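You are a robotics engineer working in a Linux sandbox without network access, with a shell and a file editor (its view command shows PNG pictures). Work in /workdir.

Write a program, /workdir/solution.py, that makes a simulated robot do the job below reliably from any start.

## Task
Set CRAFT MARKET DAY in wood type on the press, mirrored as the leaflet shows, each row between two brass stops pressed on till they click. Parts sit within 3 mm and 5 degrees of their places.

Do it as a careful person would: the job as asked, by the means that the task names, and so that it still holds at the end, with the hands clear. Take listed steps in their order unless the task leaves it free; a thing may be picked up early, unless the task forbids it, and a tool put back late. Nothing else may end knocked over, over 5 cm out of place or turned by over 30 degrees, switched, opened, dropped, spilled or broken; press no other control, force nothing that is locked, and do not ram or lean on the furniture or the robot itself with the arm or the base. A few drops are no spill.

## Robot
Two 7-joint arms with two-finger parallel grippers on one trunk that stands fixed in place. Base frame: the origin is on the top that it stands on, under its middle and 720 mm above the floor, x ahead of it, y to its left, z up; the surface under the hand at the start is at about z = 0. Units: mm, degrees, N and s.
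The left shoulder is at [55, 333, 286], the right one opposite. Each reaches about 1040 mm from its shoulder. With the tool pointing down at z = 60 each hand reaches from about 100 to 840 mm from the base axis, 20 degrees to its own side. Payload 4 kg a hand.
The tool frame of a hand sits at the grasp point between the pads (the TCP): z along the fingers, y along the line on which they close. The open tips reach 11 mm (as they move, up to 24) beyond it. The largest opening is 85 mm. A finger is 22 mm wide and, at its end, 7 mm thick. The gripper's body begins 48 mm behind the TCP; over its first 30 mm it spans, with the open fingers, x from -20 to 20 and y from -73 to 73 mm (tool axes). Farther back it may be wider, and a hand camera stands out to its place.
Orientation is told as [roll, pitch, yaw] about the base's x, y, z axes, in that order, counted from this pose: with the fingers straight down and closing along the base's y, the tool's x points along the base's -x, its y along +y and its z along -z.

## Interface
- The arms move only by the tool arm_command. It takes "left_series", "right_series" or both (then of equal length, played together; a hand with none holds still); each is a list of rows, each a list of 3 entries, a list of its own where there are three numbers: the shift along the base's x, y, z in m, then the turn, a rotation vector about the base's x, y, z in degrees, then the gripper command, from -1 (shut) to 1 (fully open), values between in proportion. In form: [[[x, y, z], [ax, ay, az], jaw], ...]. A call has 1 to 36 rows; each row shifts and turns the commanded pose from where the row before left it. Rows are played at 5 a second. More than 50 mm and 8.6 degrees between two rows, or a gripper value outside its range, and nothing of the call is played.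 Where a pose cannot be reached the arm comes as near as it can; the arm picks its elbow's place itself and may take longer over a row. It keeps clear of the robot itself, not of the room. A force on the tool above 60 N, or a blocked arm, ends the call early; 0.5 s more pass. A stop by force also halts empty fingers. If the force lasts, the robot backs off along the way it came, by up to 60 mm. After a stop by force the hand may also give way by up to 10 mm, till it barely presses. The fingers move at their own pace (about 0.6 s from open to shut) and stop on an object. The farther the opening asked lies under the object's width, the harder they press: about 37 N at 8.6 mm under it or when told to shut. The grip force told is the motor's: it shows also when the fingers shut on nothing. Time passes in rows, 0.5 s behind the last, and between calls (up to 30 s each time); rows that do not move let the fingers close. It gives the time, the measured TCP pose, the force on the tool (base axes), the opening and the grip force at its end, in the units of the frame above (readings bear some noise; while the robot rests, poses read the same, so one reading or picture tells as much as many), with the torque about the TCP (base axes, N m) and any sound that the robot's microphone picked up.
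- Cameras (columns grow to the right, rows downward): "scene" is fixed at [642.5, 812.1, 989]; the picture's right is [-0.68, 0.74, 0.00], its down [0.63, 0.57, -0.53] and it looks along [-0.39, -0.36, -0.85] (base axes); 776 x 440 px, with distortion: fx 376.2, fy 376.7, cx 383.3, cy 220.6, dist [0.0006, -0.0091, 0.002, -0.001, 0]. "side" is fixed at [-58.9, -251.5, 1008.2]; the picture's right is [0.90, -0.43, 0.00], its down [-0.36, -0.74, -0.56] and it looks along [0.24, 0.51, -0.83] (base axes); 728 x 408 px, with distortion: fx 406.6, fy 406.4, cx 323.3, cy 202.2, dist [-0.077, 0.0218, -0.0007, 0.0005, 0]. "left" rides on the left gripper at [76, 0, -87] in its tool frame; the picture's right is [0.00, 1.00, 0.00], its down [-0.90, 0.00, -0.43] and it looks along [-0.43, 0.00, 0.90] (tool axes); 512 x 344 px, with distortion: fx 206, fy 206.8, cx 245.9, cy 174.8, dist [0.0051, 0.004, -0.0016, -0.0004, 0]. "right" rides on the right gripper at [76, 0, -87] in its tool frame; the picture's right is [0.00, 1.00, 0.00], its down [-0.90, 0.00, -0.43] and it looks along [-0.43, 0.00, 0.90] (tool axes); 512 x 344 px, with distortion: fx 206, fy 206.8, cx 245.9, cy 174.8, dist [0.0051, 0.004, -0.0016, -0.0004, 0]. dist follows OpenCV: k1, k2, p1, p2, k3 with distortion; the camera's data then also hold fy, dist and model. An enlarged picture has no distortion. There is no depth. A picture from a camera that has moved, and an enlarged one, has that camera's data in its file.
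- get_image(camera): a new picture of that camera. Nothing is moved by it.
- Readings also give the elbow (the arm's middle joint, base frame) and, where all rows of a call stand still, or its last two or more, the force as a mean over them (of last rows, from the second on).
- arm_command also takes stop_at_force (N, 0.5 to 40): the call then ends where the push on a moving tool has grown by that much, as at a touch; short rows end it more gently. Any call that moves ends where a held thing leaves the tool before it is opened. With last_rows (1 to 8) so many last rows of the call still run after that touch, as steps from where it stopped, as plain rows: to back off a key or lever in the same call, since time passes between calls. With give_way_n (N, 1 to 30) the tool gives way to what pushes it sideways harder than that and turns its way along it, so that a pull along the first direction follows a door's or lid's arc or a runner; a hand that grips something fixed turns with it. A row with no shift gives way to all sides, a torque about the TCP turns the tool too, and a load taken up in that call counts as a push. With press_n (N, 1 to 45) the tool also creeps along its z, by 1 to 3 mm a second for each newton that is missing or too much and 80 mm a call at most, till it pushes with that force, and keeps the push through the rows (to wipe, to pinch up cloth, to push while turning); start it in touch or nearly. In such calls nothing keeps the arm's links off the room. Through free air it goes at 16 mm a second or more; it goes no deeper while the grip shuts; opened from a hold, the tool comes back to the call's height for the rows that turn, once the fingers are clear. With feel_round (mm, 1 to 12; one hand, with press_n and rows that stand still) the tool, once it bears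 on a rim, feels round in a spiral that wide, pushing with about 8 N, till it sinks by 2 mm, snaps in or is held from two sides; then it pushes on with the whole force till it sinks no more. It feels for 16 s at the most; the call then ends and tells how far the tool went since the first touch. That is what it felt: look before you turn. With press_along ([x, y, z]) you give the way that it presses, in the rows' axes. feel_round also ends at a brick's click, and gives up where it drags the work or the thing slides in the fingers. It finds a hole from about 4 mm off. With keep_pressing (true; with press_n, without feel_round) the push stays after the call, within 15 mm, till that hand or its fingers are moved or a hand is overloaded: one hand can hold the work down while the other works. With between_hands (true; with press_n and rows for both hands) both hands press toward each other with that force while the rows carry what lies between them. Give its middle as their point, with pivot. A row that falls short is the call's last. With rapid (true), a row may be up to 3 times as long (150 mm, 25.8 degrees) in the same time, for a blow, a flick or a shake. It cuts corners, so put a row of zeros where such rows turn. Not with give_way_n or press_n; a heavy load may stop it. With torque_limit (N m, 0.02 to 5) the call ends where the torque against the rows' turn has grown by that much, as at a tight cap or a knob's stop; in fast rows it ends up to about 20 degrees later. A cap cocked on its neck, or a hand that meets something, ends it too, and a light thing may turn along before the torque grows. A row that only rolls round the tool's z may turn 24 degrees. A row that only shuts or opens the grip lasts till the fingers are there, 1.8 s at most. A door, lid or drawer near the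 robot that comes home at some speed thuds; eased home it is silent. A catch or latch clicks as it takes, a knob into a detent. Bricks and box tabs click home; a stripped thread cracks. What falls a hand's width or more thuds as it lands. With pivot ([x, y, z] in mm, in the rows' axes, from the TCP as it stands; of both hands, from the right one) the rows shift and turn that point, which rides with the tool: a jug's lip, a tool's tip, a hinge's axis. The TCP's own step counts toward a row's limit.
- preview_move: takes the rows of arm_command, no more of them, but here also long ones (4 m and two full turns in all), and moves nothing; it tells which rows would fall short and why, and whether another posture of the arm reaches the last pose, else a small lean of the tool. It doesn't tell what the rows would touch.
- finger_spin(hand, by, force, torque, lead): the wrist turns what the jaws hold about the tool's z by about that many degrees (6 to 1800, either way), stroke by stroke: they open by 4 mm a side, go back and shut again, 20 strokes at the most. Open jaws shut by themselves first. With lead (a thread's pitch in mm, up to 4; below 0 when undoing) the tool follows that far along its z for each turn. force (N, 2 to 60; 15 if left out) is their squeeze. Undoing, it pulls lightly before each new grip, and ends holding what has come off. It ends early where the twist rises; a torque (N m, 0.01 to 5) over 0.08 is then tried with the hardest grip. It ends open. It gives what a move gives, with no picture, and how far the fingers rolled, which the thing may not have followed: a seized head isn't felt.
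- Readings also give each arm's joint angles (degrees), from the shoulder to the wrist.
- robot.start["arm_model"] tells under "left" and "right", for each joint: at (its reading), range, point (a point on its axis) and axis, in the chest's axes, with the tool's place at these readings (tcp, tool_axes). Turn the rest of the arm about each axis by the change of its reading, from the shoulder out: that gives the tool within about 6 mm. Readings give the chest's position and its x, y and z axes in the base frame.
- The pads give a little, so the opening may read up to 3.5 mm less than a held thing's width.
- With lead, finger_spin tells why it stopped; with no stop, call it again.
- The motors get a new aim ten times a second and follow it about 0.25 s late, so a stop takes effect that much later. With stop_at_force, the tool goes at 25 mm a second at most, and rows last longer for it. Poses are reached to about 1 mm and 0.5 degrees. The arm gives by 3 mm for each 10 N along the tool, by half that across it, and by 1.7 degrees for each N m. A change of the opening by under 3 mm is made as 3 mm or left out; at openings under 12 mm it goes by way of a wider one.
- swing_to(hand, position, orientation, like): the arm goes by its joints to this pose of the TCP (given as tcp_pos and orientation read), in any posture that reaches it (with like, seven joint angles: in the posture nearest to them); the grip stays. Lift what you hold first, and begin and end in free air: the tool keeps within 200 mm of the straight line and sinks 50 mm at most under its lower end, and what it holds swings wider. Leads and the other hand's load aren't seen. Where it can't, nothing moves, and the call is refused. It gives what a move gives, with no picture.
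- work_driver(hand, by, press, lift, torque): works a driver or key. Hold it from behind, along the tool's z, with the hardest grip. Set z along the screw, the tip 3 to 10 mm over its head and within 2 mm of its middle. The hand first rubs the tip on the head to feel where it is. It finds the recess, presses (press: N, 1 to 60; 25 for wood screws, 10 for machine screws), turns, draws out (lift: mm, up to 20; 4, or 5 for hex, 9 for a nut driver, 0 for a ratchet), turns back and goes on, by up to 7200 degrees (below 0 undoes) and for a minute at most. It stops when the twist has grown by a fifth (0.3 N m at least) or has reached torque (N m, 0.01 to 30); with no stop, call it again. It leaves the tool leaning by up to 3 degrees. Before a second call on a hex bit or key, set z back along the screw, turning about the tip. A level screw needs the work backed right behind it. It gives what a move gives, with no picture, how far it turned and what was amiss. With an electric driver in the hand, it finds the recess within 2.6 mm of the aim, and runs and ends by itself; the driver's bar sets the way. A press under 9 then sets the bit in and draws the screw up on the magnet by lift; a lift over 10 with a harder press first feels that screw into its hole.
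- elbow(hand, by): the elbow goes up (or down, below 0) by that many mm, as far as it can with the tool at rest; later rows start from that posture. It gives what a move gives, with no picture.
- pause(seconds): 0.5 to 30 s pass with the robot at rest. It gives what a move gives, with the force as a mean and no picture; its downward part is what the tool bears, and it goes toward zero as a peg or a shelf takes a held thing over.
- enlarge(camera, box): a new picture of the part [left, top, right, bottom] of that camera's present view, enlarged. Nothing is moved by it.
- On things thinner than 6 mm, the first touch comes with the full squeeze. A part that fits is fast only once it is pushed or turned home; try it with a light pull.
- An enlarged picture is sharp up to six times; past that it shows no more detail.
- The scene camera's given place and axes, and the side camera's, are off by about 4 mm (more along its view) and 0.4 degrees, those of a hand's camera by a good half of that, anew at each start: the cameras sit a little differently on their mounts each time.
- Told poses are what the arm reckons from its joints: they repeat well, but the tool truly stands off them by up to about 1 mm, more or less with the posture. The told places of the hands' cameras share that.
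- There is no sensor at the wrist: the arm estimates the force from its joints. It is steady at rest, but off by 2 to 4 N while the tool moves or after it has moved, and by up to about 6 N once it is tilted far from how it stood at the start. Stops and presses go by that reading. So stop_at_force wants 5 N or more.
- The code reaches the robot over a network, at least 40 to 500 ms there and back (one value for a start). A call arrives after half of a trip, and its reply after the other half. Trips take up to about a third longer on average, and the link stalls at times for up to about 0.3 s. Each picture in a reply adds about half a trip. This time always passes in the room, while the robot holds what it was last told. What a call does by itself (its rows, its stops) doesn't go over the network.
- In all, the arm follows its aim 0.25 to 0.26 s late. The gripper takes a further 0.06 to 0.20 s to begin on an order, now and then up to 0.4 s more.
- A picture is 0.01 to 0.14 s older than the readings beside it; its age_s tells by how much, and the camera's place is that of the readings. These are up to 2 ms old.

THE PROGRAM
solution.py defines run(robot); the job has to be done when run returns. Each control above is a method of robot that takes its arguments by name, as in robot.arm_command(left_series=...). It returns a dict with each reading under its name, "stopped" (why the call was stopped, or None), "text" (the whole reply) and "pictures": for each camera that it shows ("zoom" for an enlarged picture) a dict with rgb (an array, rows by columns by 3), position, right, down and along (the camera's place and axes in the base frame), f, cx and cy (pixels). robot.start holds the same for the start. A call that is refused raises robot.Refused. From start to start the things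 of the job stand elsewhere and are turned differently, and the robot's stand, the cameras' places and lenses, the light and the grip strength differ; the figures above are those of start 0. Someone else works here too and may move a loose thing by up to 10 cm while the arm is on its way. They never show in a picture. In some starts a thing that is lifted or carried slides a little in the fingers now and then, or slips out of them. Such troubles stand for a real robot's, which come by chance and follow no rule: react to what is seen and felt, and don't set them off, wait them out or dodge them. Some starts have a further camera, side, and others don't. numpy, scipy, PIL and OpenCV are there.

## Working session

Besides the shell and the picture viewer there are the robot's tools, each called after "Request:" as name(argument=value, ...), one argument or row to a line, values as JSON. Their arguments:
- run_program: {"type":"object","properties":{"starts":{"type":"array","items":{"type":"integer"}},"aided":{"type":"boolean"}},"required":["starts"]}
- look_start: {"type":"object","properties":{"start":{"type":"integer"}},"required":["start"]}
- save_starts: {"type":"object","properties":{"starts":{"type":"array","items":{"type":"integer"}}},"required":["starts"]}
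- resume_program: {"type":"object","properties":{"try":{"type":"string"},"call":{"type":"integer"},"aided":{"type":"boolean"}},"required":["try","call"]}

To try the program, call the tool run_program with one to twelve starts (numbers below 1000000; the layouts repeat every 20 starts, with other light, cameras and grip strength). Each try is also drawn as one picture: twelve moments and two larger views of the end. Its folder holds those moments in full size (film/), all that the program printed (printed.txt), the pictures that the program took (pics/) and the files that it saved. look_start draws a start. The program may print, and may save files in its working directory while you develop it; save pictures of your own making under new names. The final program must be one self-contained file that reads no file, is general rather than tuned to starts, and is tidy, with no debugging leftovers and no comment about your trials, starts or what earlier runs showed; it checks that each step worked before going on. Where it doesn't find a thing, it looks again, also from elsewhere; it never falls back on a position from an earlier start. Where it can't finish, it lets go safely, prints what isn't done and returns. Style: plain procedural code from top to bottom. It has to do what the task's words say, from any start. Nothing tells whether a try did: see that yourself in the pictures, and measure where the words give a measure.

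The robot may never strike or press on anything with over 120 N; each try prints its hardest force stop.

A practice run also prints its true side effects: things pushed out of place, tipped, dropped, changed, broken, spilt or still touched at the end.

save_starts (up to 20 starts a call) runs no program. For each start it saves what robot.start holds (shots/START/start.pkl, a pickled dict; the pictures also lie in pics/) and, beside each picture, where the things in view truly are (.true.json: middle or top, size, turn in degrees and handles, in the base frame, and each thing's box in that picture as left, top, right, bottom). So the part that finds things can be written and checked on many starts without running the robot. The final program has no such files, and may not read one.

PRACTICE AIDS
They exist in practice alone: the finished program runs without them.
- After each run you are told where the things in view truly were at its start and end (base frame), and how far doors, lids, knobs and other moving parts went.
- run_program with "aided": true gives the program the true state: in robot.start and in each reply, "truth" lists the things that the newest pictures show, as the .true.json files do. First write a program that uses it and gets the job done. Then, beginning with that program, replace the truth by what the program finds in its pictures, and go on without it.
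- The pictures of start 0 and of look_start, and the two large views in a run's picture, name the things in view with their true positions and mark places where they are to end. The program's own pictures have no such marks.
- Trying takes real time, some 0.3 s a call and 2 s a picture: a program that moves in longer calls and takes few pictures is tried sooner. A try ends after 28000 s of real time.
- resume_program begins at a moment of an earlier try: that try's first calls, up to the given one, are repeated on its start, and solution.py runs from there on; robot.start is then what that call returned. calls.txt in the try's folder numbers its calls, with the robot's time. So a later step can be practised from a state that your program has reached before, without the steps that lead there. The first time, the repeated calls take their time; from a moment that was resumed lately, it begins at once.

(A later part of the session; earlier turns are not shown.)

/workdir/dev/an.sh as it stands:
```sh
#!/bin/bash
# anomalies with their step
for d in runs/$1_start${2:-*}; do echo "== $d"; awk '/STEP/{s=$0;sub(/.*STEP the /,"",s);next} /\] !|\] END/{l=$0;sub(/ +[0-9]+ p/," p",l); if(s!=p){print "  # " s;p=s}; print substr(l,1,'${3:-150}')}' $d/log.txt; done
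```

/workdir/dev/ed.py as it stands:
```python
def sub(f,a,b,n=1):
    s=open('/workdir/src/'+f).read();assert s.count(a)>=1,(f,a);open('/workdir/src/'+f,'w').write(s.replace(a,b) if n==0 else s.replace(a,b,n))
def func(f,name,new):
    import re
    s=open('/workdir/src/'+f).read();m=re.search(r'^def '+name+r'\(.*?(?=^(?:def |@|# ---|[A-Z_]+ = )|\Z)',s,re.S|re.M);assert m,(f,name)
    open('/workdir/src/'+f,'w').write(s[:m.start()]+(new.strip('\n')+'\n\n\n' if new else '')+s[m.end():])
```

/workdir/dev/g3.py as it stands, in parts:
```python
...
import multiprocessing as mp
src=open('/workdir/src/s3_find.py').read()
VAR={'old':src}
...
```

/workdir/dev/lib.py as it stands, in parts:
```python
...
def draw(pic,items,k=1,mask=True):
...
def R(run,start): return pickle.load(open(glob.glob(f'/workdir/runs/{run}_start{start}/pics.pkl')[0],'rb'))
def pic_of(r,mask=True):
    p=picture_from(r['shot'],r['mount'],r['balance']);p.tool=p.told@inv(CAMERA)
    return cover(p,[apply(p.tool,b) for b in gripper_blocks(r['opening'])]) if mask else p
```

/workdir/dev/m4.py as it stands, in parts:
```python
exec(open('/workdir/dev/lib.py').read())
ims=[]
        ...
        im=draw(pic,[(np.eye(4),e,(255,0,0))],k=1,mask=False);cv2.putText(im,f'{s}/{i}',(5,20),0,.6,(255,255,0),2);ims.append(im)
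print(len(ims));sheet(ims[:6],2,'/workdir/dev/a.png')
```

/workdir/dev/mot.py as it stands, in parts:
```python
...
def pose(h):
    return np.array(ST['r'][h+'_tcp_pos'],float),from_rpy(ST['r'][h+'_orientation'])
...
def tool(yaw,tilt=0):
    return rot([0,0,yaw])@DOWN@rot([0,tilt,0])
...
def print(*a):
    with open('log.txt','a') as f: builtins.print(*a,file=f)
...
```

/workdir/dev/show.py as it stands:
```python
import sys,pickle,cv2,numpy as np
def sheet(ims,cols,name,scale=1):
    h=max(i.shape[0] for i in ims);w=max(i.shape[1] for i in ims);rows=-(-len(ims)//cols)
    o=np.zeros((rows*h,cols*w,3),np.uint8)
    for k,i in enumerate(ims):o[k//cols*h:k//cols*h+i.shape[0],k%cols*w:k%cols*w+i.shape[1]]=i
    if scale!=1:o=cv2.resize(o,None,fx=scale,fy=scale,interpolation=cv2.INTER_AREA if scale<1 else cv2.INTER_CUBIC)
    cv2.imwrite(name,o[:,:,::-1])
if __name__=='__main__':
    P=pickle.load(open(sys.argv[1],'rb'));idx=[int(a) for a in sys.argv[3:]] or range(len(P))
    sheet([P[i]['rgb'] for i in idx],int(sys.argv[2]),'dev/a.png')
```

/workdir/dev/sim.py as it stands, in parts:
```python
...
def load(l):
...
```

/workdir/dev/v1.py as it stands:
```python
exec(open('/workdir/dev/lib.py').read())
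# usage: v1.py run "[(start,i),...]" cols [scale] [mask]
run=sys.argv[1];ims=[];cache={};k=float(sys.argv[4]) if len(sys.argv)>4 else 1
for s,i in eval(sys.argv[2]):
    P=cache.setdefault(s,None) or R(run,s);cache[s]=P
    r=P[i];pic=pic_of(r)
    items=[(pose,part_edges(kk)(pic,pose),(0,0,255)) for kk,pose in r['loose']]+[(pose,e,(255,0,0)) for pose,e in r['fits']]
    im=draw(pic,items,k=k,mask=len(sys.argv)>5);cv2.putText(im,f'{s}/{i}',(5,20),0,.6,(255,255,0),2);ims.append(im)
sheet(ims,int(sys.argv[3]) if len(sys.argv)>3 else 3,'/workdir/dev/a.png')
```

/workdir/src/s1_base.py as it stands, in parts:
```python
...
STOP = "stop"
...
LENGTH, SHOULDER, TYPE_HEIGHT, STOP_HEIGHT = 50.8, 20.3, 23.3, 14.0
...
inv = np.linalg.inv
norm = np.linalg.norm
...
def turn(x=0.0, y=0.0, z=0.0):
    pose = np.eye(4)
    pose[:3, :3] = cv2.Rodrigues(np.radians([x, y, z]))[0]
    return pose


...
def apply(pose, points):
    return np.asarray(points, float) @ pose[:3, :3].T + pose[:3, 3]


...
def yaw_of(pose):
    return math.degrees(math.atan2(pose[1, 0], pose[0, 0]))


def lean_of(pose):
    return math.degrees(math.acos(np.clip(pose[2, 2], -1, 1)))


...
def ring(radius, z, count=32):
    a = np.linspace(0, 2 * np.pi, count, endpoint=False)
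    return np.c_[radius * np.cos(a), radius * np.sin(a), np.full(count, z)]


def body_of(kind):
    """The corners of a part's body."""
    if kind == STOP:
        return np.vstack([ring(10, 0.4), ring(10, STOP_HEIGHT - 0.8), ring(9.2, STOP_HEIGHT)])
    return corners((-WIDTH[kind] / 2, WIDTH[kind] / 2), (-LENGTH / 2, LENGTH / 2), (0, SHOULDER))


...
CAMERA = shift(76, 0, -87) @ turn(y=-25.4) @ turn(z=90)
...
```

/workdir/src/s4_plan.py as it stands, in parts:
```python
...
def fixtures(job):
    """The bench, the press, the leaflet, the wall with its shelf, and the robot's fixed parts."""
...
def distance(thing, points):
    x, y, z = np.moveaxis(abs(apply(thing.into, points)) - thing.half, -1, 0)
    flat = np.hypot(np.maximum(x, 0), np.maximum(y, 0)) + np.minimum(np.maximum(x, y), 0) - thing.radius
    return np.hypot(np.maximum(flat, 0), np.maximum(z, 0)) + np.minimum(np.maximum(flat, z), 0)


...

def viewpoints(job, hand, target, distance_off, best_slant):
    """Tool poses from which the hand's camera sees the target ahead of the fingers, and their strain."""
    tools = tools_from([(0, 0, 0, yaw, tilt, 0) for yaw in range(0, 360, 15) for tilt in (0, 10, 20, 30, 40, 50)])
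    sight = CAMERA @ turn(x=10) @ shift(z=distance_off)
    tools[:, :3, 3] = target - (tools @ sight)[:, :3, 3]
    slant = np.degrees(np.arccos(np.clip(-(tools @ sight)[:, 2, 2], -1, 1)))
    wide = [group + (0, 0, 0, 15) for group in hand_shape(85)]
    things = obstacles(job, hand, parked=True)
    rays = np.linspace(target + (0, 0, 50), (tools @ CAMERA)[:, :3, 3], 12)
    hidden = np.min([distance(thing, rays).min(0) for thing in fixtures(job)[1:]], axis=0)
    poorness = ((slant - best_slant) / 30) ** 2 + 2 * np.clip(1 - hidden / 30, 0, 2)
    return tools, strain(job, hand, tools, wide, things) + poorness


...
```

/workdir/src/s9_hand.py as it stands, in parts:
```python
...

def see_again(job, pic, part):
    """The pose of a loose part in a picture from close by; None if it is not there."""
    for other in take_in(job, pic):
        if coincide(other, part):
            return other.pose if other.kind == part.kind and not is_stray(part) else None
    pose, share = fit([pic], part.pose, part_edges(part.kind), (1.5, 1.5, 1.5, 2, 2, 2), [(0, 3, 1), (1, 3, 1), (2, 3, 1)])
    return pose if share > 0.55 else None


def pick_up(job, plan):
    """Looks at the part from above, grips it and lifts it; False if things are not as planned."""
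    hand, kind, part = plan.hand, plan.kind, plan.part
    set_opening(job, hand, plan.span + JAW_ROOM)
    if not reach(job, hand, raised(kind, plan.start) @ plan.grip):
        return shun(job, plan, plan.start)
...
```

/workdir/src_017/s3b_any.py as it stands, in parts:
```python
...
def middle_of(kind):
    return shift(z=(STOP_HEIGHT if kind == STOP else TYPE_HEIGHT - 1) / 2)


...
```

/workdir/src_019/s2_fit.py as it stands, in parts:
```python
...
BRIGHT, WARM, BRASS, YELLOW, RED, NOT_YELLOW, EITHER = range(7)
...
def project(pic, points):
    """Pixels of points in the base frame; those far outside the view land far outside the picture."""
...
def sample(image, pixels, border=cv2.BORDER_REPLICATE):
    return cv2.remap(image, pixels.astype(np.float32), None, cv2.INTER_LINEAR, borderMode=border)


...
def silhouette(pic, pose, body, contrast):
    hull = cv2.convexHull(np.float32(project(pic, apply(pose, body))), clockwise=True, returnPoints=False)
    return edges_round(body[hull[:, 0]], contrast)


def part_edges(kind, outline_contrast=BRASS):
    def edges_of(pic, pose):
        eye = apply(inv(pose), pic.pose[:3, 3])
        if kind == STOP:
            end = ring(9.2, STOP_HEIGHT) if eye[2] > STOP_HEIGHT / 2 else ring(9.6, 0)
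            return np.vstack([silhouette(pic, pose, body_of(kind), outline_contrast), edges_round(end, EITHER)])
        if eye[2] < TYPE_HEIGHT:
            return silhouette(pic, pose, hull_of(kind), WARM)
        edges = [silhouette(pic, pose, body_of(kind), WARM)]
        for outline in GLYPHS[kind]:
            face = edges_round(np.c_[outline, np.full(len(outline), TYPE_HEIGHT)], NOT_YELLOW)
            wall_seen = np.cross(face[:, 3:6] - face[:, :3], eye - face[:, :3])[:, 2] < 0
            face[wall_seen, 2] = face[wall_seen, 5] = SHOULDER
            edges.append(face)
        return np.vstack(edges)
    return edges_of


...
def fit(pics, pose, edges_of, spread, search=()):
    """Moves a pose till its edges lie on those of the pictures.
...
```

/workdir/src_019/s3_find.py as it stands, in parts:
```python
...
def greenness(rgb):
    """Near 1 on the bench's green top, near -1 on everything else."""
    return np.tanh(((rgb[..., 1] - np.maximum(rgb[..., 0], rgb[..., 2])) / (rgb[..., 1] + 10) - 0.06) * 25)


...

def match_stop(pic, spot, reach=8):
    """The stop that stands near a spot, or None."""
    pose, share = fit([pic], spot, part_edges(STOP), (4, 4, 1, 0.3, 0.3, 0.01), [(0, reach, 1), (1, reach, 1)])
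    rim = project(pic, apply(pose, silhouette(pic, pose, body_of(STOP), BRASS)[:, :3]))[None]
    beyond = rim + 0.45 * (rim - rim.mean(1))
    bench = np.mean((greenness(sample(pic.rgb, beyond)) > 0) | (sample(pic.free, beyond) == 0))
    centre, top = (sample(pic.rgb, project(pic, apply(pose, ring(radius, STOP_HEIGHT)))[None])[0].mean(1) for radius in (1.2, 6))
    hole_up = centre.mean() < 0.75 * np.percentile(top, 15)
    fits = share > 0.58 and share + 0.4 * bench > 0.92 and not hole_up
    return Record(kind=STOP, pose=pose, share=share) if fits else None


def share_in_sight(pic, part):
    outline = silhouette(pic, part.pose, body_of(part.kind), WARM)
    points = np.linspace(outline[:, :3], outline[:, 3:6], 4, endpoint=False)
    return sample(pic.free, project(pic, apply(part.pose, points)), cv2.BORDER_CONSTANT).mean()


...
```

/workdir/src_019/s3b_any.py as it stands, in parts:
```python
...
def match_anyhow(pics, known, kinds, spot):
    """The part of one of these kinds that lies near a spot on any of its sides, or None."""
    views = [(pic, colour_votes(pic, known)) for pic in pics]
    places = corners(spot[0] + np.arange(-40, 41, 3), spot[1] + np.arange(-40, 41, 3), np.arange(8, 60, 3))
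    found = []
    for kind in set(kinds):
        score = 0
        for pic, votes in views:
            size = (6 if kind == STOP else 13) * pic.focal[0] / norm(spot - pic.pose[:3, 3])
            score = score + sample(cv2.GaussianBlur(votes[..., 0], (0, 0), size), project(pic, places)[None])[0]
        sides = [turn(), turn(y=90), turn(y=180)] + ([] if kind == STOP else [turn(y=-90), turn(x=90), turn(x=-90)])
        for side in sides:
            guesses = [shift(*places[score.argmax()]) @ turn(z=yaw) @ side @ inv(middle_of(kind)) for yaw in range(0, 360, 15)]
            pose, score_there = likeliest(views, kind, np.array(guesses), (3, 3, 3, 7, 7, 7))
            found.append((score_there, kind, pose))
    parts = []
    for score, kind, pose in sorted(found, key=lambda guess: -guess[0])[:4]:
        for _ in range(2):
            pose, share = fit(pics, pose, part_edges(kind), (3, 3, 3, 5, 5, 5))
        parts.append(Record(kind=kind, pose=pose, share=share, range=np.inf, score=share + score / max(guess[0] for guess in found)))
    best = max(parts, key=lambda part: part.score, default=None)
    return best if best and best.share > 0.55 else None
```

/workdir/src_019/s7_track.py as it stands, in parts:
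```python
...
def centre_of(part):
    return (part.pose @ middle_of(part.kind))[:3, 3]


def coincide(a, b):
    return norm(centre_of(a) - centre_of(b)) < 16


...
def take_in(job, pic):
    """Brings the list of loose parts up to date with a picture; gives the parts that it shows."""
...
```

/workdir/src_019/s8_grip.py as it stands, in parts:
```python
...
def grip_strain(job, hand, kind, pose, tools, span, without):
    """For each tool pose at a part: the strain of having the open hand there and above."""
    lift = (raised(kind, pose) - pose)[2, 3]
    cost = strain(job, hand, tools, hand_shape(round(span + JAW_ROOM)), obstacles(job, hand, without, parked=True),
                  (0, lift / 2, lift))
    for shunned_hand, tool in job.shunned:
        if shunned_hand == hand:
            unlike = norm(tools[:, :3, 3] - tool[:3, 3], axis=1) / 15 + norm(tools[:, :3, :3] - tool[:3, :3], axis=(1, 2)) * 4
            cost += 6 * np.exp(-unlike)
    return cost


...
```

```bash
cd /workdir && dev/an.sh 022 57 190 | awk '!/preview/' | tail -n +70 | head -40; dev/an.sh 022 58 150 | awk '!/preview/' | awk '!/travel|match_any.*None/' | head -70
```

```text
[1555.4 p135] !plan relay A right 3.01 39 [  0.   0.  27. -90.   0.   0.] [ 278. -115.   26.  -75.    0.   -0.] [240.  40.  27. -60.   0.   0.]
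  # R of MARKET
[1619.6 p141] !   play right [273. -44.  88.  -8. -10.   0.] [-2.1, 1.3, -0.1] 4.3 ['stopped in row 5 (right hand): the held thing left the tool; the commanded pose is now the measured one']
[1619.6 p141] !  travel right [  2.   0.  87.  -0. -10.   0.] False [ 61.  35. -14. 106.  13.  50.  -0.] 0
[1619.6 p141] ! carry False
[1619.6 p141] ! deliver None
[1619.6 p141] ! free_hand False [273. -44.  88.  -8. -10.   0.]
[1660.6 p146] !match_any ['R'] [373. -79.  22.] [143, 144, 145] ('R', array([163.5, -78.7,  12.9]), 178, 0.96)
[1660.6 p146] !stray R [378. -75.  24.  79. 161.  -3.] lean 178 low -0.2
[1660.6 p146] !plan relay R left 10.79 50.8 [ 13.  -0.  -4.  -0. -40. 180.] [370. -65.  28. 129.  41.   2.] [328.  27.  32. 120. -50.  -0.]
[1697.6 p147] !stray R [326.  30.  16. -47. -81. -47.] lean 90 low 0.0
[1697.6 p147] !plan relay R left 4.24 50.8 [ 10.  -0.  25. 180. -35.   0.] [313.  52.  26. 120.  55.  -0.] [245.  72.  28. 120. -35.   0.]
[1704.4 p148] ! doubt R
[1734.8 p152] !match_any ['R'] [325.  47.  22.] [149, 150, 151] None
[1797.4 p159] ! picked False 58.0 [ 0.  0.  0.  0. -0.  0.]
[1841.9 p166] !match_any ['R'] [329.  49.  22.] [163, 164, 165] None
[1940.2 p179] !plan None R
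[1948.5 p179] END
== runs/022_start58
[  21.8 p0] !swing {'hand': 'left', 'position': [432.4909236273087, 544.9, 310.0], 'like': [-29.999999999999996, 0, 0, 105, 0, 75, 0], 'orientation': 
  # T of MARKET
[ 562.6 p61] !plan relay T right 2.66 50.8 [ 6.  0. 28.  0. 30.  0.] [-393.  -67.   28.   74.   30.   -0.] [-320.  -34.   28.   90.   30.   -0.]
  # left stop of MARKET
[ 811.5 p87] !   play right [-117.   -1.   93.    0.   20.    0.] [-1.6, -0.5, 0.0] 0.0 ['stopped in row 6 (right hand): the held thing left the tool;
[ 811.5 p87] ! carry False
[ 811.5 p87] ! deliver None
[ 811.5 p87] ! free_hand False [-117.   -1.   93.    0.   20.    0.]
[ 860.8 p91] !match_any ['stop'] [-134.   40.   22.] [88, 89, 90] ('stop', array([482.6, -26.3,  27.2]), 6, 0.77)
[ 860.8 p91] !stray stop [-132.   37.   20.    5.    6. -133.] lean 6 low 19.6
[ 860.8 p91] !plan relay stop left 2.9 20 [ 0.  0. 31.  0.  0.  0.] [-133.   34.   51.    2.   -2.    6.] [-240.   40.   34.   -0.    0.    0.]
[ 962.0 p99] ! seat_stop False
[ 986.7 p101] ! seat_stop False
[1011.1 p103] ! seat_stop False
[1035.6 p105] ! seat_stop False
[1036.6 p105] ! deliver None
[1036.6 p105] ! free_hand True [-111.   -7.   88.    0.   22.   -0.]
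[1110.8 p114] !   play left [-140.   -0.   88.    0.    0.   -0.] [2.1, 1.2, -1.1] 0.0 ['stopped in row 5 (left hand): the held thing left the tool; t
[1110.8 p114] ! carry False
[1110.8 p114] ! deliver None
[1110.8 p114] ! free_hand False [-140.   -0.   88.    0.    0.   -0.]
[1202.3 p122] ! seat_stop False
[1226.7 p124] ! seat_stop False
[1250.3 p126] ! seat_stop False
[1274.7 p128] ! seat_stop False
[1275.5 p128] ! deliver None
[1275.5 p128] ! free_hand True [-118.    2.   84.   -0.    3.    0.]
[1379.3 p136] ! seat_stop False
[1404.0 p138] ! seat_stop False
[1428.4 p140] ! seat_stop False
[1452.0 p142] ! seat_stop False
[1452.8 p142] ! deliver None
[1452.8 p142] ! free_hand True [-119.    5.   83. -179.    2.   -0.]
  # left stop of DAY
[1539.0 p150] !   play left [-236.    2.   87. -150.    0.    0.] [0.7, 1.6, -0.6] 0.0 ['stopped in row 4 (left hand): the held thing left the tool; t
[1539.0 p150] ! carry False
[1539.0 p150] ! deliver None
[1539.0 p150] ! free_hand False [-236.    2.   87. -150.    0.    0.]
[1621.3 p158] ! seat_stop False
[1644.9 p160] ! seat_stop False
[1669.3 p162] ! seat_stop False
[1693.7 p164] ! seat_stop False
[1694.5 p164] ! deliver None
[1694.5 p164] ! free_hand True [-70. -71.  84.   0.   3.   0.]
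[1779.6 p172] ! seat_stop False
[1804.4 p174] ! seat_stop False
[1828.8 p176] ! seat_stop False
[1853.2 p178] ! seat_stop False
[1854.0 p178] ! deliver None
[1854.0 p178] ! free_hand True [-74. -70.  83.  -0.   3.  -0.]
[1965.2 p187] ! seat_stop False
[1989.9 p189] ! seat_stop False
[2015.3 p191] ! seat_stop False
[2016.4 p193] ! slid [ 0.53 -0.19  0.   -0.47 -0.12  0.1 ] in hand [ 0.2   0.21 -4.45 -0.17 -2.38 -0.35]
[2040.0 p193] ! seat_stop False
[2041.0 p193] ! deliver None
[2041.0 p193] ! free_hand True [-75. -68.  81. 180.   2.  -1.]
[2117.4 p201] ! seat_stop False
[2141.0 p203] ! seat_stop False
[2142.0 p205] ! slid [ 1.05 -0.12  0.   -0.26 -0.07  0.02] in hand [-0.73  0.01 -4.36  0.44 -0.96  0.03]
[2165.8 p205] ! seat_stop False
[2166.8 p207] ! slid [ 0.96 -0.63  0.   -0.27  0.04 -0.02] in hand [-0.29  0.05 -5.38  0.57 -1.35  0.03]
[2190.6 p207] ! seat_stop False
[2191.6 p207] ! deliver None
[2191.6 p207] ! free_hand True [-72. -72.  83. 180.   2.   0.]
[2261.8 p213] ! picked False 27.7 [0. 0. 0. 0. 0. 0.]
[2300.1 p216] ! seat_stop False
[2324.6 p218] ! seat_stop False
[2349.3 p220] ! seat_stop False
```

```bash
cd /workdir && sed -n '/^\[ 151.8/,/^\[ 232.9/p' runs/022_start57/log.txt | cut -c1-200 | head -40; cat > dev/crop.py <<'E'
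exec(open('/workdir/dev/lib.py').read())
# usage: crop.py run "[(start,i,(x,y,z) base or None),...]" cols half_mm
run=sys.argv[1];ims=[];cache={};half=float(sys.argv[4]) if len(sys.argv)>4 else 30
for s,i,p in eval(sys.argv[2]):
    P=cache.setdefault(s,None) or R(run,s);cache[s]=P
    r=P[i];pic=pic_of(r)
    p=apply(pic.tool,(0,0,15)) if p is None else apply(r['press'],p)
    c=project(pic,np.array(p,float));k=125/(half*pic.focal[0]/norm(pic.pose[:3,3]-p))
    M=np.array([[k,0,125-k*c[0]],[0,k,125-k*c[1]]]);im=cv2.warpAffine(pic.rgb,M,(250,250),flags=cv2.INTER_CUBIC).clip(0,255).astype(np.uint8)
    cv2.putText(im,f'{s}/{i}',(5,20),0,.6,(255,255,0),2);ims.append(im)
sheet(ims,int(sys.argv[3]),'/workdir/dev/a.png')
E
python3 - <<'E'
exec(open('/workdir/dev/lib.py').read())
P=R('022',57)
for i in range(16,31): print(i,P[i]['opening'],[(apply(inv(P[i]['press']),p[:3,3]).round().tolist()) for k,p in P[i]['loose'] if k=='stop'])
E
```

```text
[ 151.8  103 p18] !   play right [216. 100.  88.  15.   1.   0.] [-0.1, 1.3, 0.5] 0.0 ['stopped in row 4 (right hand): the held thing left the tool; the commanded pose is now the measured one']
[ 151.8  103 p18]   picked True 0.0 [ 0.97 -0.05  0.29 -0.11 -0.19  0.07]
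[ 151.8  103 p18] ! carry False
[ 151.8  103 p18] ! deliver None
[ 151.8  103 p18] ! free_hand False [216. 100.  88.  15.   1.   0.]
[ 158.6  106 p18]    travel right [ 843.  194.  310. -120.    0.    0.] True [  2.  20.  46.  87. -14.  79.  15.] 
[ 163.3  108 p18]    travel left [260.  56. 171. -45.  20.   0.] True [  63.   24.   -4.  108.   24.   58. -126.] 
[ 163.3  109 p19]  scan [216. 100.  20.] True [] 18 [[216.0, 100.0], [-275.0, -354.0]]
[ 163.3  109 p19] STEP the right stop of DAY
[ 163.3  110 p19]  plan stop right 0.47 20 [ 4.  0. 27.  0.  0.  0.] [188.  43.  28.   0.  -0.   0.] [ 72. -73.  52. -15.   0.   0.]
[ 170.1  112 p19]    travel left [-361.   96.  310.  -40.    0.    0.] True [-40.  17.  14.  86.  -4.  77.   4.] 
[ 176.2  115 p19]    travel right [188.  43.  88.   0.  -0.   0.] True [62. 39. -2. 94.  2. 47. 25.] 
[ 180.2  118 p20]     play right {'stop_at_force': 8} [-1.41  2.22  0.62] [-1.2, 1.4, 0.9] 28.0 []
[ 182.6  119 p20]   picked True 20.0 [-0.37  0.01  0.19  0.01  0.3  -0.05]
[ 184.8  120 p20]    travel right [ 72. -73.  88. -15.   0.   0.] True [81. 46.  3. 78. -2. 55. -2.] 0
[ 184.8  122 p22]     held [-0.11  0.33 -0.57  0.08 -0.31  0.  ] 0.98
[ 184.8  122 p22]     fit [ 0.66  1.04 -1.54  0.29 -0.54  0.09] 0.85
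[ 184.8  122 p22]     fit [ 0.03  0.49  0.22  0.01 -0.02 -0.03] 0.79
[ 184.8  122 p22]   sight [ 0.05  1.57  0.    0.75 -0.51  0.11] in hand [-0.11  0.3   0.74 -0.07 -0.01 -0.05]
[ 187.4  123 p22]     play right {'stop_at_force': 8} [ 3.16  0.18 11.48] [-0.4, 0.9, 2.2] 20.0 []
[ 191.4  125 p22]     play right {'press_n': 9} [-0.14  0.07  9.68] [-1.9, -1.3, 9.3] 20.0 []
[ 208.2  141 p22]     play right {'press_n': 10, 'feel_round': 3} [-3.04 -0.13  9.18] [-2.9, -0.5, 7.7] 20.0 ['the right tool went since the first touch: [-0.3, 3.0, -0.3]']
[ 208.2  141 p22] ! seat_stop False
[ 209.2  144 p24]     held [ 0.25  0.    0.13  0.14 -0.59 -0.  ] 0.96
[ 209.2  144 p24]     fit [ 1.18  1.02 -1.61  0.3  -0.55  0.14] 0.82
[ 209.2  144 p24]     fit [ 0.09  0.35  0.09  0.02 -0.01 -0.05] 0.77
[ 209.2  144 p24]   sight [-0.07  1.32  0.    0.52 -0.37  0.12] in hand [-0.08  0.23  0.56 -0.22 -0.6  -0.05]
[ 212.0  145 p24]     play right {'stop_at_force': 8} [ 2.28  0.13 11.26] [-0.9, 1.2, 0.2] 20.0 []
[ 216.1  148 p24]     play right {'press_n': 9} [-0.52  0.73  9.46] [-1.9, -1.7, 8.7] 20.0 []
[ 232.9  163 p24]     play right {'press_n': 10, 'feel_round': 3} [-3.72 -0.88  9.06] [-3.2, -0.5, 9.2] 20.0 ['the right tool went since the first touch: [-1.7, 3.3, -0.2]']
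16 20.0 [[-213.0, -52.0, -0.0], [-239.0, 17.0, 0.0], [-226.0, 87.0, -0.0], [217.0, 101.0, -0.0]]
17 28.0 [[-213.0, -52.0, -0.0], [-239.0, 17.0, 0.0], [-226.0, 87.0, -0.0], [217.0, 101.0, -0.0]]
18 85.3 [[-213.0, -52.0, -0.0], [-239.0, 17.0, 0.0], [-226.0, 87.0, -0.0]]
19 28.0 [[-213.0, -52.0, -0.0], [-239.0, 17.0, 0.0], [-226.0, 87.0, -0.0], [184.0, 43.0, 0.0]]
20 20.0 [[-213.0, -52.0, -0.0], [-239.0, 17.0, 0.0], [-226.0, 87.0, -0.0]]
21 20.0 [[-213.0, -52.0, -0.0], [-239.0, 17.0, 0.0], [-226.0, 87.0, -0.0]]
22 20.0 [[-213.0, -52.0, -0.0], [-239.0, 17.0, 0.0], [-226.0, 87.0, -0.0]]
23 20.0 [[-213.0, -52.0, -0.0], [-239.0, 17.0, 0.0], [-226.0, 87.0, -0.0]]
24 20.0 [[-213.0, -52.0, -0.0], [-239.0, 17.0, 0.0], [-226.0, 87.0, -0.0]]
25 20.0 [[-213.0, -52.0, -0.0], [-239.0, 17.0, 0.0], [-226.0, 87.0, -0.0]]
26 20.0 [[-213.0, -52.0, -0.0], [-239.0, 17.0, 0.0], [-226.0, 87.0, -0.0]]
27 20.0 [[-213.0, -52.0, -0.0], [-239.0, 17.0, 0.0], [-226.0, 87.0, -0.0]]
28 27.6 [[-213.0, -52.0, -0.0], [-239.0, 17.0, 0.0], [-226.0, 87.0, -0.0], [160.0, -200.0, -0.0]]
29 19.6 [[-213.0, -52.0, -0.0], [-239.0, 17.0, 0.0], [-226.0, 87.0, -0.0]]
30 19.6 [[-213.0, -52.0, -0.0], [-239.0, 17.0, 0.0], [-226.0, 87.0, -0.0]]
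```

```bash
cd /workdir && python3 dev/crop.py 022 "[(57,16,(217,101,7)),(57,18,(184,43,7)),(57,19,(184,43,7)),(57,21,None),(57,28,(160,-200,7)),(57,30,None),(58,88,(-132,37,27)),(58,89,(-132,37,27)),(58,90,(-132,37,27)),(58,96,(-240,40,7)),(58,98,None),(58,121,None)]" 4 22
```

```text
(no output)
```

View /workdir/dev/a.png

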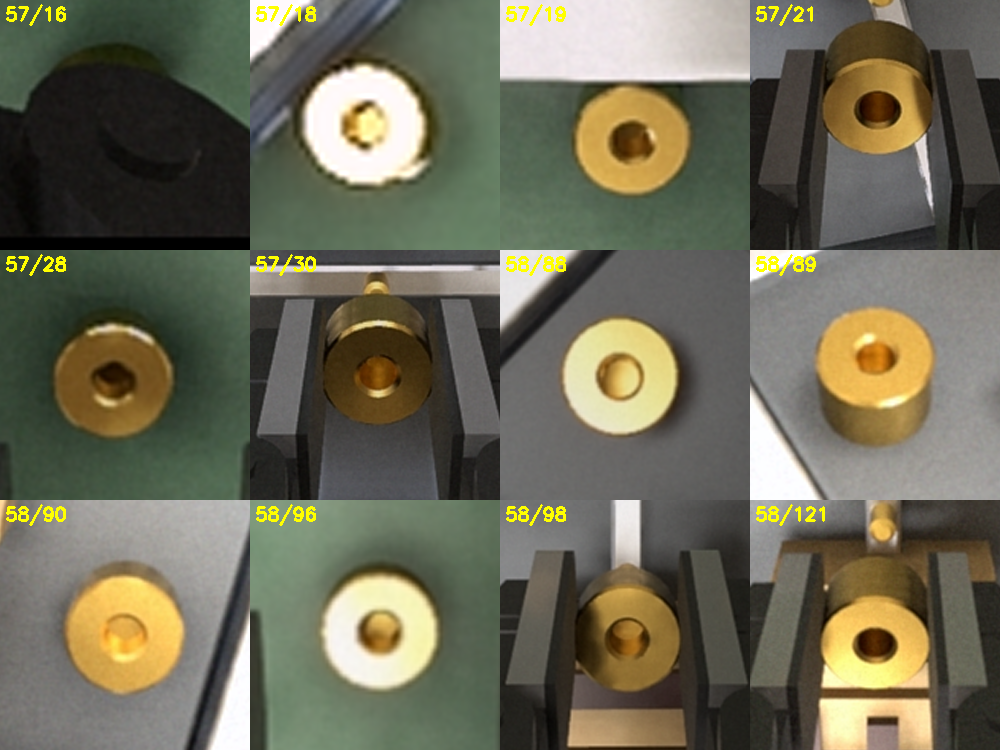

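```bash
cd /workdir && python3 dev/v1.py 022 "[(57,146),(57,147),(57,149),(57,150),(57,151),(57,164)]" 2 1
```

```text
(no output)
```

View /workdir/dev/a.png

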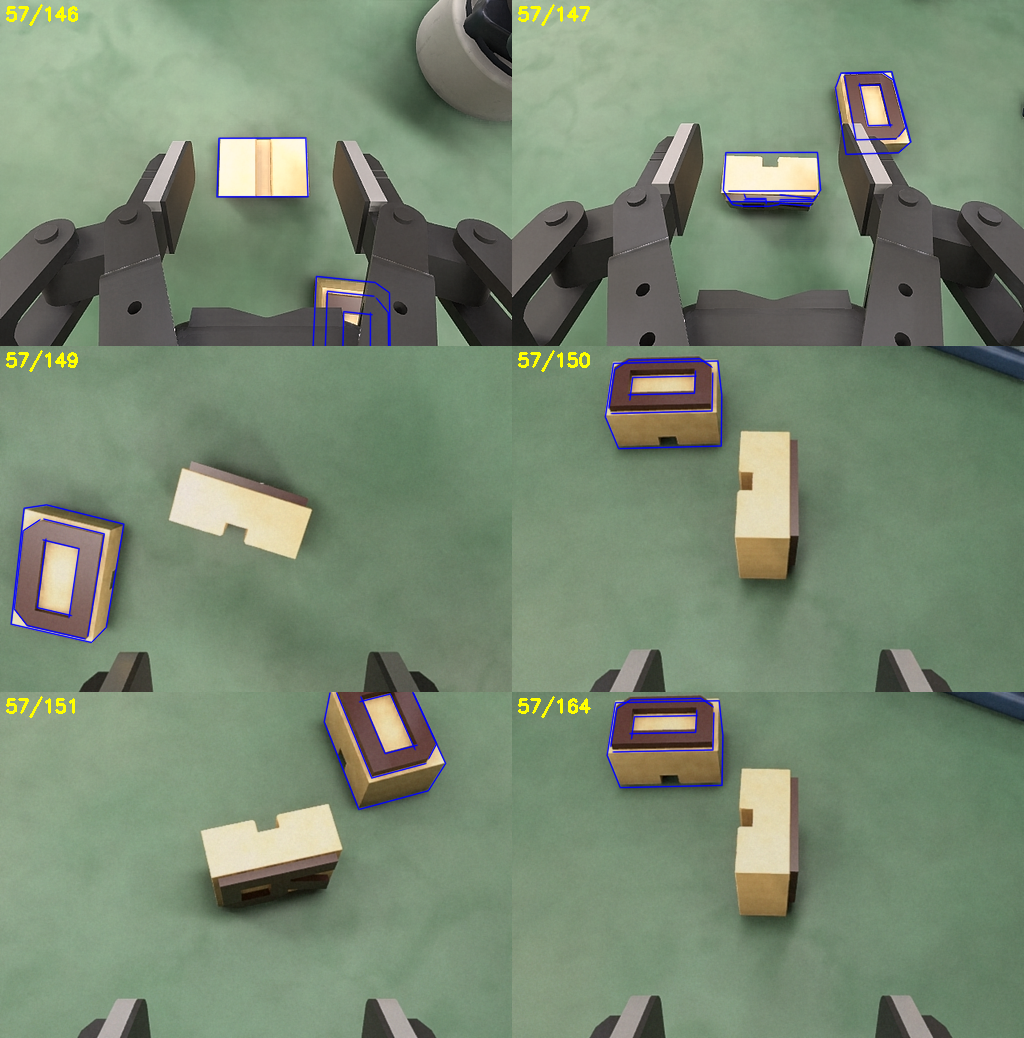

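```bash
cd /workdir; python3 dev/v1.py 022 "[(56,62),(56,63),(56,81),(56,82),(56,100),(56,101)]" 2 1
```

```text
(no output)
```

View /workdir/dev/a.png

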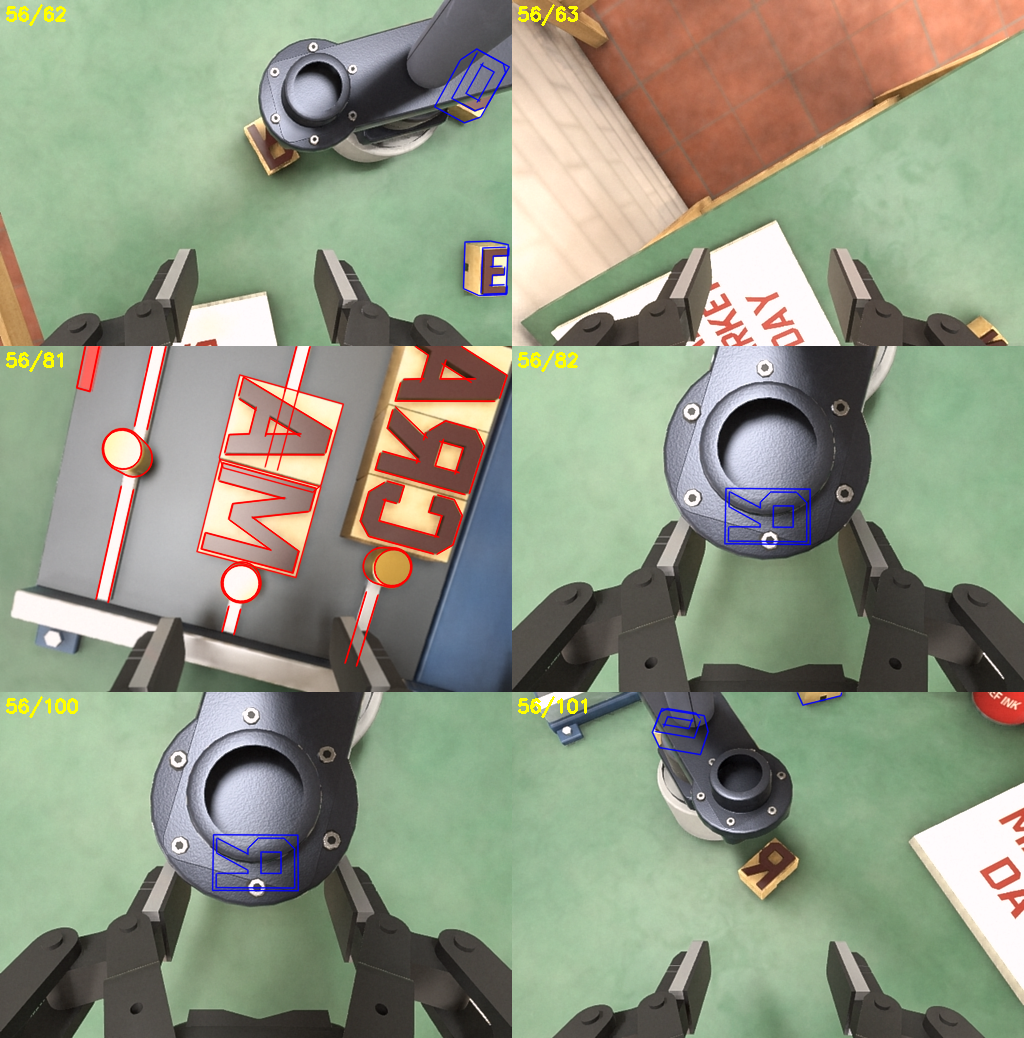

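```bash
cd /workdir && cat > dev/hole.py <<'E'
exec(open('/workdir/dev/lib.py').read())
def hole_rim(pic,pose,z=STOP_HEIGHT):
    radii=np.arange(2,8.1,.5)
    colour=sample(pic.rgb,project(pic,apply(pose,np.array([ring(r,z,24) for r in radii]))))
    change=norm(colour[2:]-colour[:-2],axis=2)/(norm(colour[2:]+colour[:-2],axis=2)/2+40)
    inner,outer=change[:6].max(0),change[7:].max(0)
    return np.percentile(inner,35),np.percentile(outer,35)
out=[]
for run,s in [('022',57),('022',58),('022',50),('022',51),('022',54),('022',55),('022',59),('018',41),('018',42),('018',44),('018',48),('018',53)]:
    P=R(run,s);row=[]
    for i,r in enumerate(P[:130]):
        pic=pic_of(r)
        c=[p for k,p in r['loose'] if k=='stop' and lean_of(p)<5 and norm(p[:3,3]-pic.pose[:3,3])<380]
        c=[fit([pic],p,part_edges(STOP),(4,4,1,.3,.3,.01),[(0,3,1),(1,3,1)]) for p in c if share_in_sight(pic,Record(kind=STOP,pose=p))>.95]
        c=[(p,'b') for p,sh in c if sh>.6]
        if r['opening']<22 and r['fits'] and len(r['fits'][0][1])<120 and norm(r['fits'][0][0][:3,3]-pic.tool[:3,3])<40: c.append((r['fits'][0][0],'h'))
        for p,t in c:
            a,b=hole_rim(pic,p);res=norm(p[:3,3]-pic.pose[:3,3])/pic.focal[0]
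            out.append((run,s,i,t,a,b,res,p))
pickle.dump(out,open('/workdir/dev/hole.pkl','wb'))
E
python3 dev/hole.py; cat > dev/hole2.py <<'E'
exec(open('/workdir/dev/lib.py').read())
out=pickle.load(open('/workdir/dev/hole.pkl','rb'));out.sort(key=lambda o:-(o[4]-o[5]))
v=np.array([o[4]-o[5] for o in out]);print(len(v),np.histogram(v,[-1,-.02,0,.02,.04,.06,.08,.1,.15,.2,.3,2]))
j=int(np.sum(v>.12));ims=[];C={}
for run,s,i,t,a,b,res,p in out[max(j-8,0):j+32]:
    P=C.setdefault(s,None) or R(run,s);C[s]=P;pic=pic_of(P[i]);q=apply(p,(0,0,14));c=project(pic,q);k=60/(14*pic.focal[0]/norm(pic.pose[:3,3]-q))
    im=cv2.warpAffine(pic.rgb,np.array([[k,0,60-k*c[0]],[0,k,60-k*c[1]]]),(120,120),flags=cv2.INTER_CUBIC).clip(0,255).astype(np.uint8)
    cv2.putText(im,f'{a:.2f} {b:.2f} {res:.1f}',(2,12),0,.42,(255,0,0),1);ims.append(im)
sheet(ims,8,'/workdir/dev/a.png')
E
python3 dev/hole2.py
```

```text
438 (array([ 49, 259,  71,   0,   0,   0,   0,   0,   1,   5,  53]), array([-1.  , -0.02,  0.  ,  0.02,  0.04,  0.06,  0.08,  0.1 ,  0.15,  0.2 ,  0.3 ,  2.  ]))
```

View /workdir/dev/a.png

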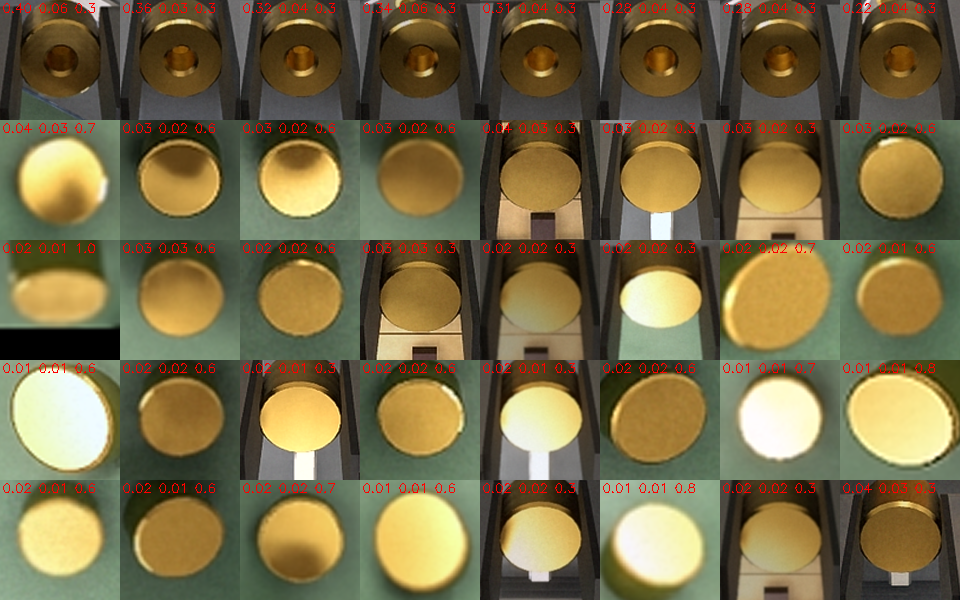

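```bash
cd /workdir && python3 - <<'E'
exec(open('dev/ed.py').read())
func('s3_find.py','match_stop','''
def right_way_round(pics, pose):
    """A stop's pose, turned end for end if the pictures show its hole at the other end."""
    middle, votes = pose @ middle_of(STOP), 0.0
    for pic in pics:
        eye = apply(inv(middle), pic.pose[:3, 3])
        facing = eye[2] / norm(eye)
        pixels = project(pic, apply(pose, [ring(radius, STOP_HEIGHT * (facing > 0), 24) for radius in np.arange(2, 8.1, 0.5)]))
        if abs(facing) > 0.35 and sample(pic.free, pixels, cv2.BORDER_CONSTANT).mean() > 0.9:
            colour = sample(pic.rgb, pixels)
            change = norm(colour[2:] - colour[:-2], axis=2) / (norm(colour[2:] + colour[:-2], axis=2) / 2 + 40)
            rim = np.percentile(change[:6].max(0), 35) - np.percentile(change[7:].max(0), 35)
            votes += facing * np.clip(rim - 0.08, -0.06, 0.12)
    return middle @ turn(y=180) @ inv(middle_of(STOP)) if votes > 0 else pose


def match_stop(pic, spot, reach=8):
    """The stop that stands on one of its ends near a spot, or None."""
    pose, share = fit([pic], spot, part_edges(STOP), (4, 4, 1, 0.3, 0.3, 0.01), [(0, reach, 1), (1, reach, 1)])
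    rim = project(pic, apply(pose, silhouette(pic, pose, body_of(STOP), BRASS)[:, :3]))[None]
    beyond = rim + 0.45 * (rim - rim.mean(1))
    bench = np.mean((greenness(sample(pic.rgb, beyond)) > 0) | (sample(pic.free, beyond) == 0))
    if share > 0.58 and share + 0.4 * bench > 0.92:
        return Record(kind=STOP, pose=right_way_round([pic], pose), share=share)
    return None
''')
sub('s2_fit.py','''        edges = [silhouette(pic, pose, body_of(kind), WARM)]
        for outline''','''        edges = [silhouette(pic, pose, body_of(kind), WARM)]
        if eye[2] - TYPE_HEIGHT < 0.5 * norm(eye):
            # At a flat angle the glyph shows no shape, and it hides the far edges of the top.
            return edges[0][edges[0][:, 2] * edges[0][:, 5] == 0]
        for outline''')
sub('s3b_any.py','''    best = max(parts, key=lambda part: part.score, default=None)
    return best if best and best.share > 0.55 else None''','''    best = max(parts, key=lambda part: part.score)
    if best.kind == STOP:
        best.pose = right_way_round(pics, best.pose)
    return best if best.share > 0.55 else None''')
func('s9_hand.py','see_again','''
def see_again(job, pic, part):
    """The pose of a loose part in a picture from close by; None if it is not there."""
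    if sight_gap(job, centre_of(part), pic.pose[:3, 3]) < 10:
        return part.pose
    for other in take_in(job, pic):
        if coincide(other, part):
            spin = yaw_of(inv(other.pose) @ part.pose) if part.kind == STOP else 0
            return other.pose @ turn(z=spin) if other.kind == part.kind else None
    pose, share = fit([pic], part.pose, part_edges(part.kind), (1.5, 1.5, 1.5, 2, 2, 2), [(0, 3, 1), (1, 3, 1), (2, 3, 1)])
    if part.kind == STOP:
        pose = right_way_round([pic], pose)
    return pose if share > 0.55 else None
''')
sub('s4_plan.py','''def viewpoints(''','''def sight_gap(job, target, eyes):
    """How narrowly the lines of sight from these eyes to a place miss the tall fixtures."""
    rays = np.linspace(target, eyes, 24)
    gaps = np.min([distance(thing, rays) for thing in fixtures(job)[1:]], axis=0)
    return np.where(rays[..., 2] > 65, gaps, np.inf).min(0)


def viewpoints(''')
sub('s4_plan.py','''    rays = np.linspace(target + (0, 0, 50), (tools @ CAMERA)[:, :3, 3], 12)
    hidden = np.min([distance(thing, rays).min(0) for thing in fixtures(job)[1:]], axis=0)
    poorness = ((slant - best_slant) / 30) ** 2 + 2 * np.clip(1 - hidden / 30, 0, 2)''','''    hidden = np.clip(1 - sight_gap(job, target, (tools @ CAMERA)[:, :3, 3]) / 30, 0, 2)
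    poorness = ((slant - best_slant) / 30) ** 2 + 2 * hidden''')
sub('s8_grip.py','''    for shunned_hand, tool in job.shunned:''','''    if without is not None:
        cost += 2 * (sight_gap(job, tools[:, :3, 3], (tools @ CAMERA)[:, :3, 3] + (0, 0, lift)) < 15)
    for shunned_hand, tool in job.shunned:''')
E
cat dev/g5.py
```

```text
exec(open('/workdir/dev/lib.py').read())
for f in glob.glob('runs/*/any.pkl'):
    run,s=f.split('/')[1].split('_start');P=R(run,s)
    for idx,known,kinds,spot,r in pickle.load(open(f,'rb')):
        t=time.time();p=match_anyhow([pic_of(P[i]) for i in idx],known,kinds,spot)
        print(run,s,kinds,r and (r.kind,centre_of(r).round(1),round(r.share,2)),'->',p and (p.kind,centre_of(p).round(1),round(lean_of(p.pose)),round(p.share,2)),round(time.time()-t,1))
```

```bash
cd /workdir && python3 - <<'E'
exec(open('dev/ed.py').read())
sub('s2_fit.py','''def part_edges(kind, outline_contrast=BRASS):
''','''def part_edges(kind, outline_contrast=BRASS, flattest=0.0):
    """The edges of a part; a glyph counts only where the sine of the angle of sight is over flattest."""
''')
sub('s2_fit.py','''< 0.5 * norm(eye):
            # At a flat angle the glyph shows no shape, and it hides the far edges of the top.
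''','''< flattest * norm(eye):
            # The glyph hides the far edges of the top.
''')
sub('s3b_any.py','fit(pics, pose, part_edges(kind), (3, 3, 3, 5, 5, 5))','fit(pics, pose, part_edges(kind, flattest=0.6), (3, 3, 3, 5, 5, 5))')
sub('s9_hand.py','''    pose, share = fit([pic], part.pose, part_edges(part.kind), (1.5, 1.5, 1.5, 2, 2, 2), [(0, 3, 1), (1, 3, 1), (2, 3, 1)])''','''    pose, share = fit([pic], part.pose, part_edges(part.kind, flattest=0.6), (1.5, 1.5, 1.5, 2, 2, 2),
                      [(0, 3, 1), (1, 3, 1), (2, 3, 1)])''')
E
cat > dev/g5.py <<'E'
import os;os.environ['OMP_NUM_THREADS']='1'
exec(open('/workdir/dev/lib.py').read())
import multiprocessing as mp
cv2.setNumThreads(1)
def work(f):
    run,s=f.split('/')[1].split('_start');P=R(run,s);out=[]
    for n,(idx,known,kinds,spot,r) in enumerate(pickle.load(open(f,'rb'))):
        t=time.time();p=match_anyhow([pic_of(P[i]) for i in idx],known,kinds,spot)
        if r or p or len(sys.argv)>2: out.append(' '.join(map(str,(run,s,n,idx,kinds,r and (r.kind,centre_of(r).round(1),round(lean_of(r.pose)),round(r.share,2)),'->',p and (p.kind,centre_of(p).round(1),round(lean_of(p.pose)),round(p.share,2))))))
    return out
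for o in mp.Pool(2).imap(work,sorted(glob.glob(f'runs/{sys.argv[1]}*/any.pkl'))): print('\n'.join(o))
E
timeout 560 python3 dev/g5.py 0 | sed 's/array//g'
```

```text
018 41 0 [26, 27, 28] ['C'] ('C', ([306.9, 366.9,  35.4]), 9, np.float64(1.0)) -> ('C', ([306.9, 367.1,  35.3]), 9, 0.92)
018 41 1 [184, 185, 186] ['stop'] ('stop', ([236.9, 490.4,  17.9]), 94, np.float64(0.6)) -> ('stop', ([236.3, 489. ,  11.2]), 99, 0.65)

022 56 0 [36, 37, 38] ['A'] ('A', ([396.6, -60.6,  35.1]), 10, 0.69) -> ('A', ([396.6, -60.6,  35.1]), 10, 0.69)
022 57 0 [143, 144, 145] ['R'] ('R', ([163.5, -78.7,  12.9]), 178, 0.96) -> ('R', ([163.5, -78.7,  12.9]), 178, 0.96)
022 58 0 [88, 89, 90] ['stop'] ('stop', ([482.6, -26.3,  27.2]), 6, 0.77) -> ('stop', ([482.6, -26.3,  27.2]), 174, 0.77)
```

```bash
cd /workdir && cat > dev/g6.py <<'E'
exec(open('/workdir/dev/lib.py').read())
# usage: g6.py run start n   -> shows the candidates of match_anyhow
run,s,n=sys.argv[1],sys.argv[2],int(sys.argv[3]);P=R(run,s)
idx,known,kinds,spot,r=pickle.load(open(f'runs/{run}_start{s}/any.pkl','rb'))[n];pics=[pic_of(P[i]) for i in idx]
_f=fit;F=[]
def fit(pics,pose,e,*a):
    r=_f(pics,pose,e,*a);F.append((pose,r,e));return r
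_l=likeliest
def likeliest(v,k,*a):
    r=_l(v,k,*a);print(k,round(r[1]),(r[0]@middle_of(k))[:3,3].round(),round(lean_of(r[0])));return r
p=match_anyhow(pics,known,kinds,spot);print(p and (p.kind,p.share),spot);ims=[]
def crop(pic,items,half=50,size=240):
    q=apply(F[0][0],(0,0,10));c=project(pic,q);k=size/2/(half*pic.focal[0]/norm(pic.pose[:3,3]-q));M=np.array([[k,0,size/2-k*c[0]],[0,k,size/2-k*c[1]]])
    z=Record(**vars(pic));z.rgb=cv2.warpAffine(pic.rgb,M,(size,size),flags=cv2.INTER_CUBIC);z.focal=pic.focal*k;z.centre=pic.centre*k+M[:,2];return draw(z,items,mask=False)
for pic in pics:
  for a,b in zip(F[::2],F[1::2]):
    im=crop(pic,[(a[0],a[2](pic,a[0]),(0,0,255)),(b[1][0],b[2](pic,b[1][0]),(255,0,0))]);cv2.putText(im,f'{b[1][1]:.2f}',(5,20),0,.6,(255,255,0),2);ims.append(im)
sheet(ims,len(F)//2,'/workdir/dev/a.png')
E
python3 dev/g6.py 022 57 1
```

```text
R -505 [279. -21.  -1.] 33
R -44 [281. -21.  -4.] 102
R -398 [278. -22.  -6.] 167
R -37 [281. -21.  -2.] 102
R 4 [283. -25.  -2.] 99
R 18 [284. -27.  -2.] 81
None [286. -26.  22.]
```

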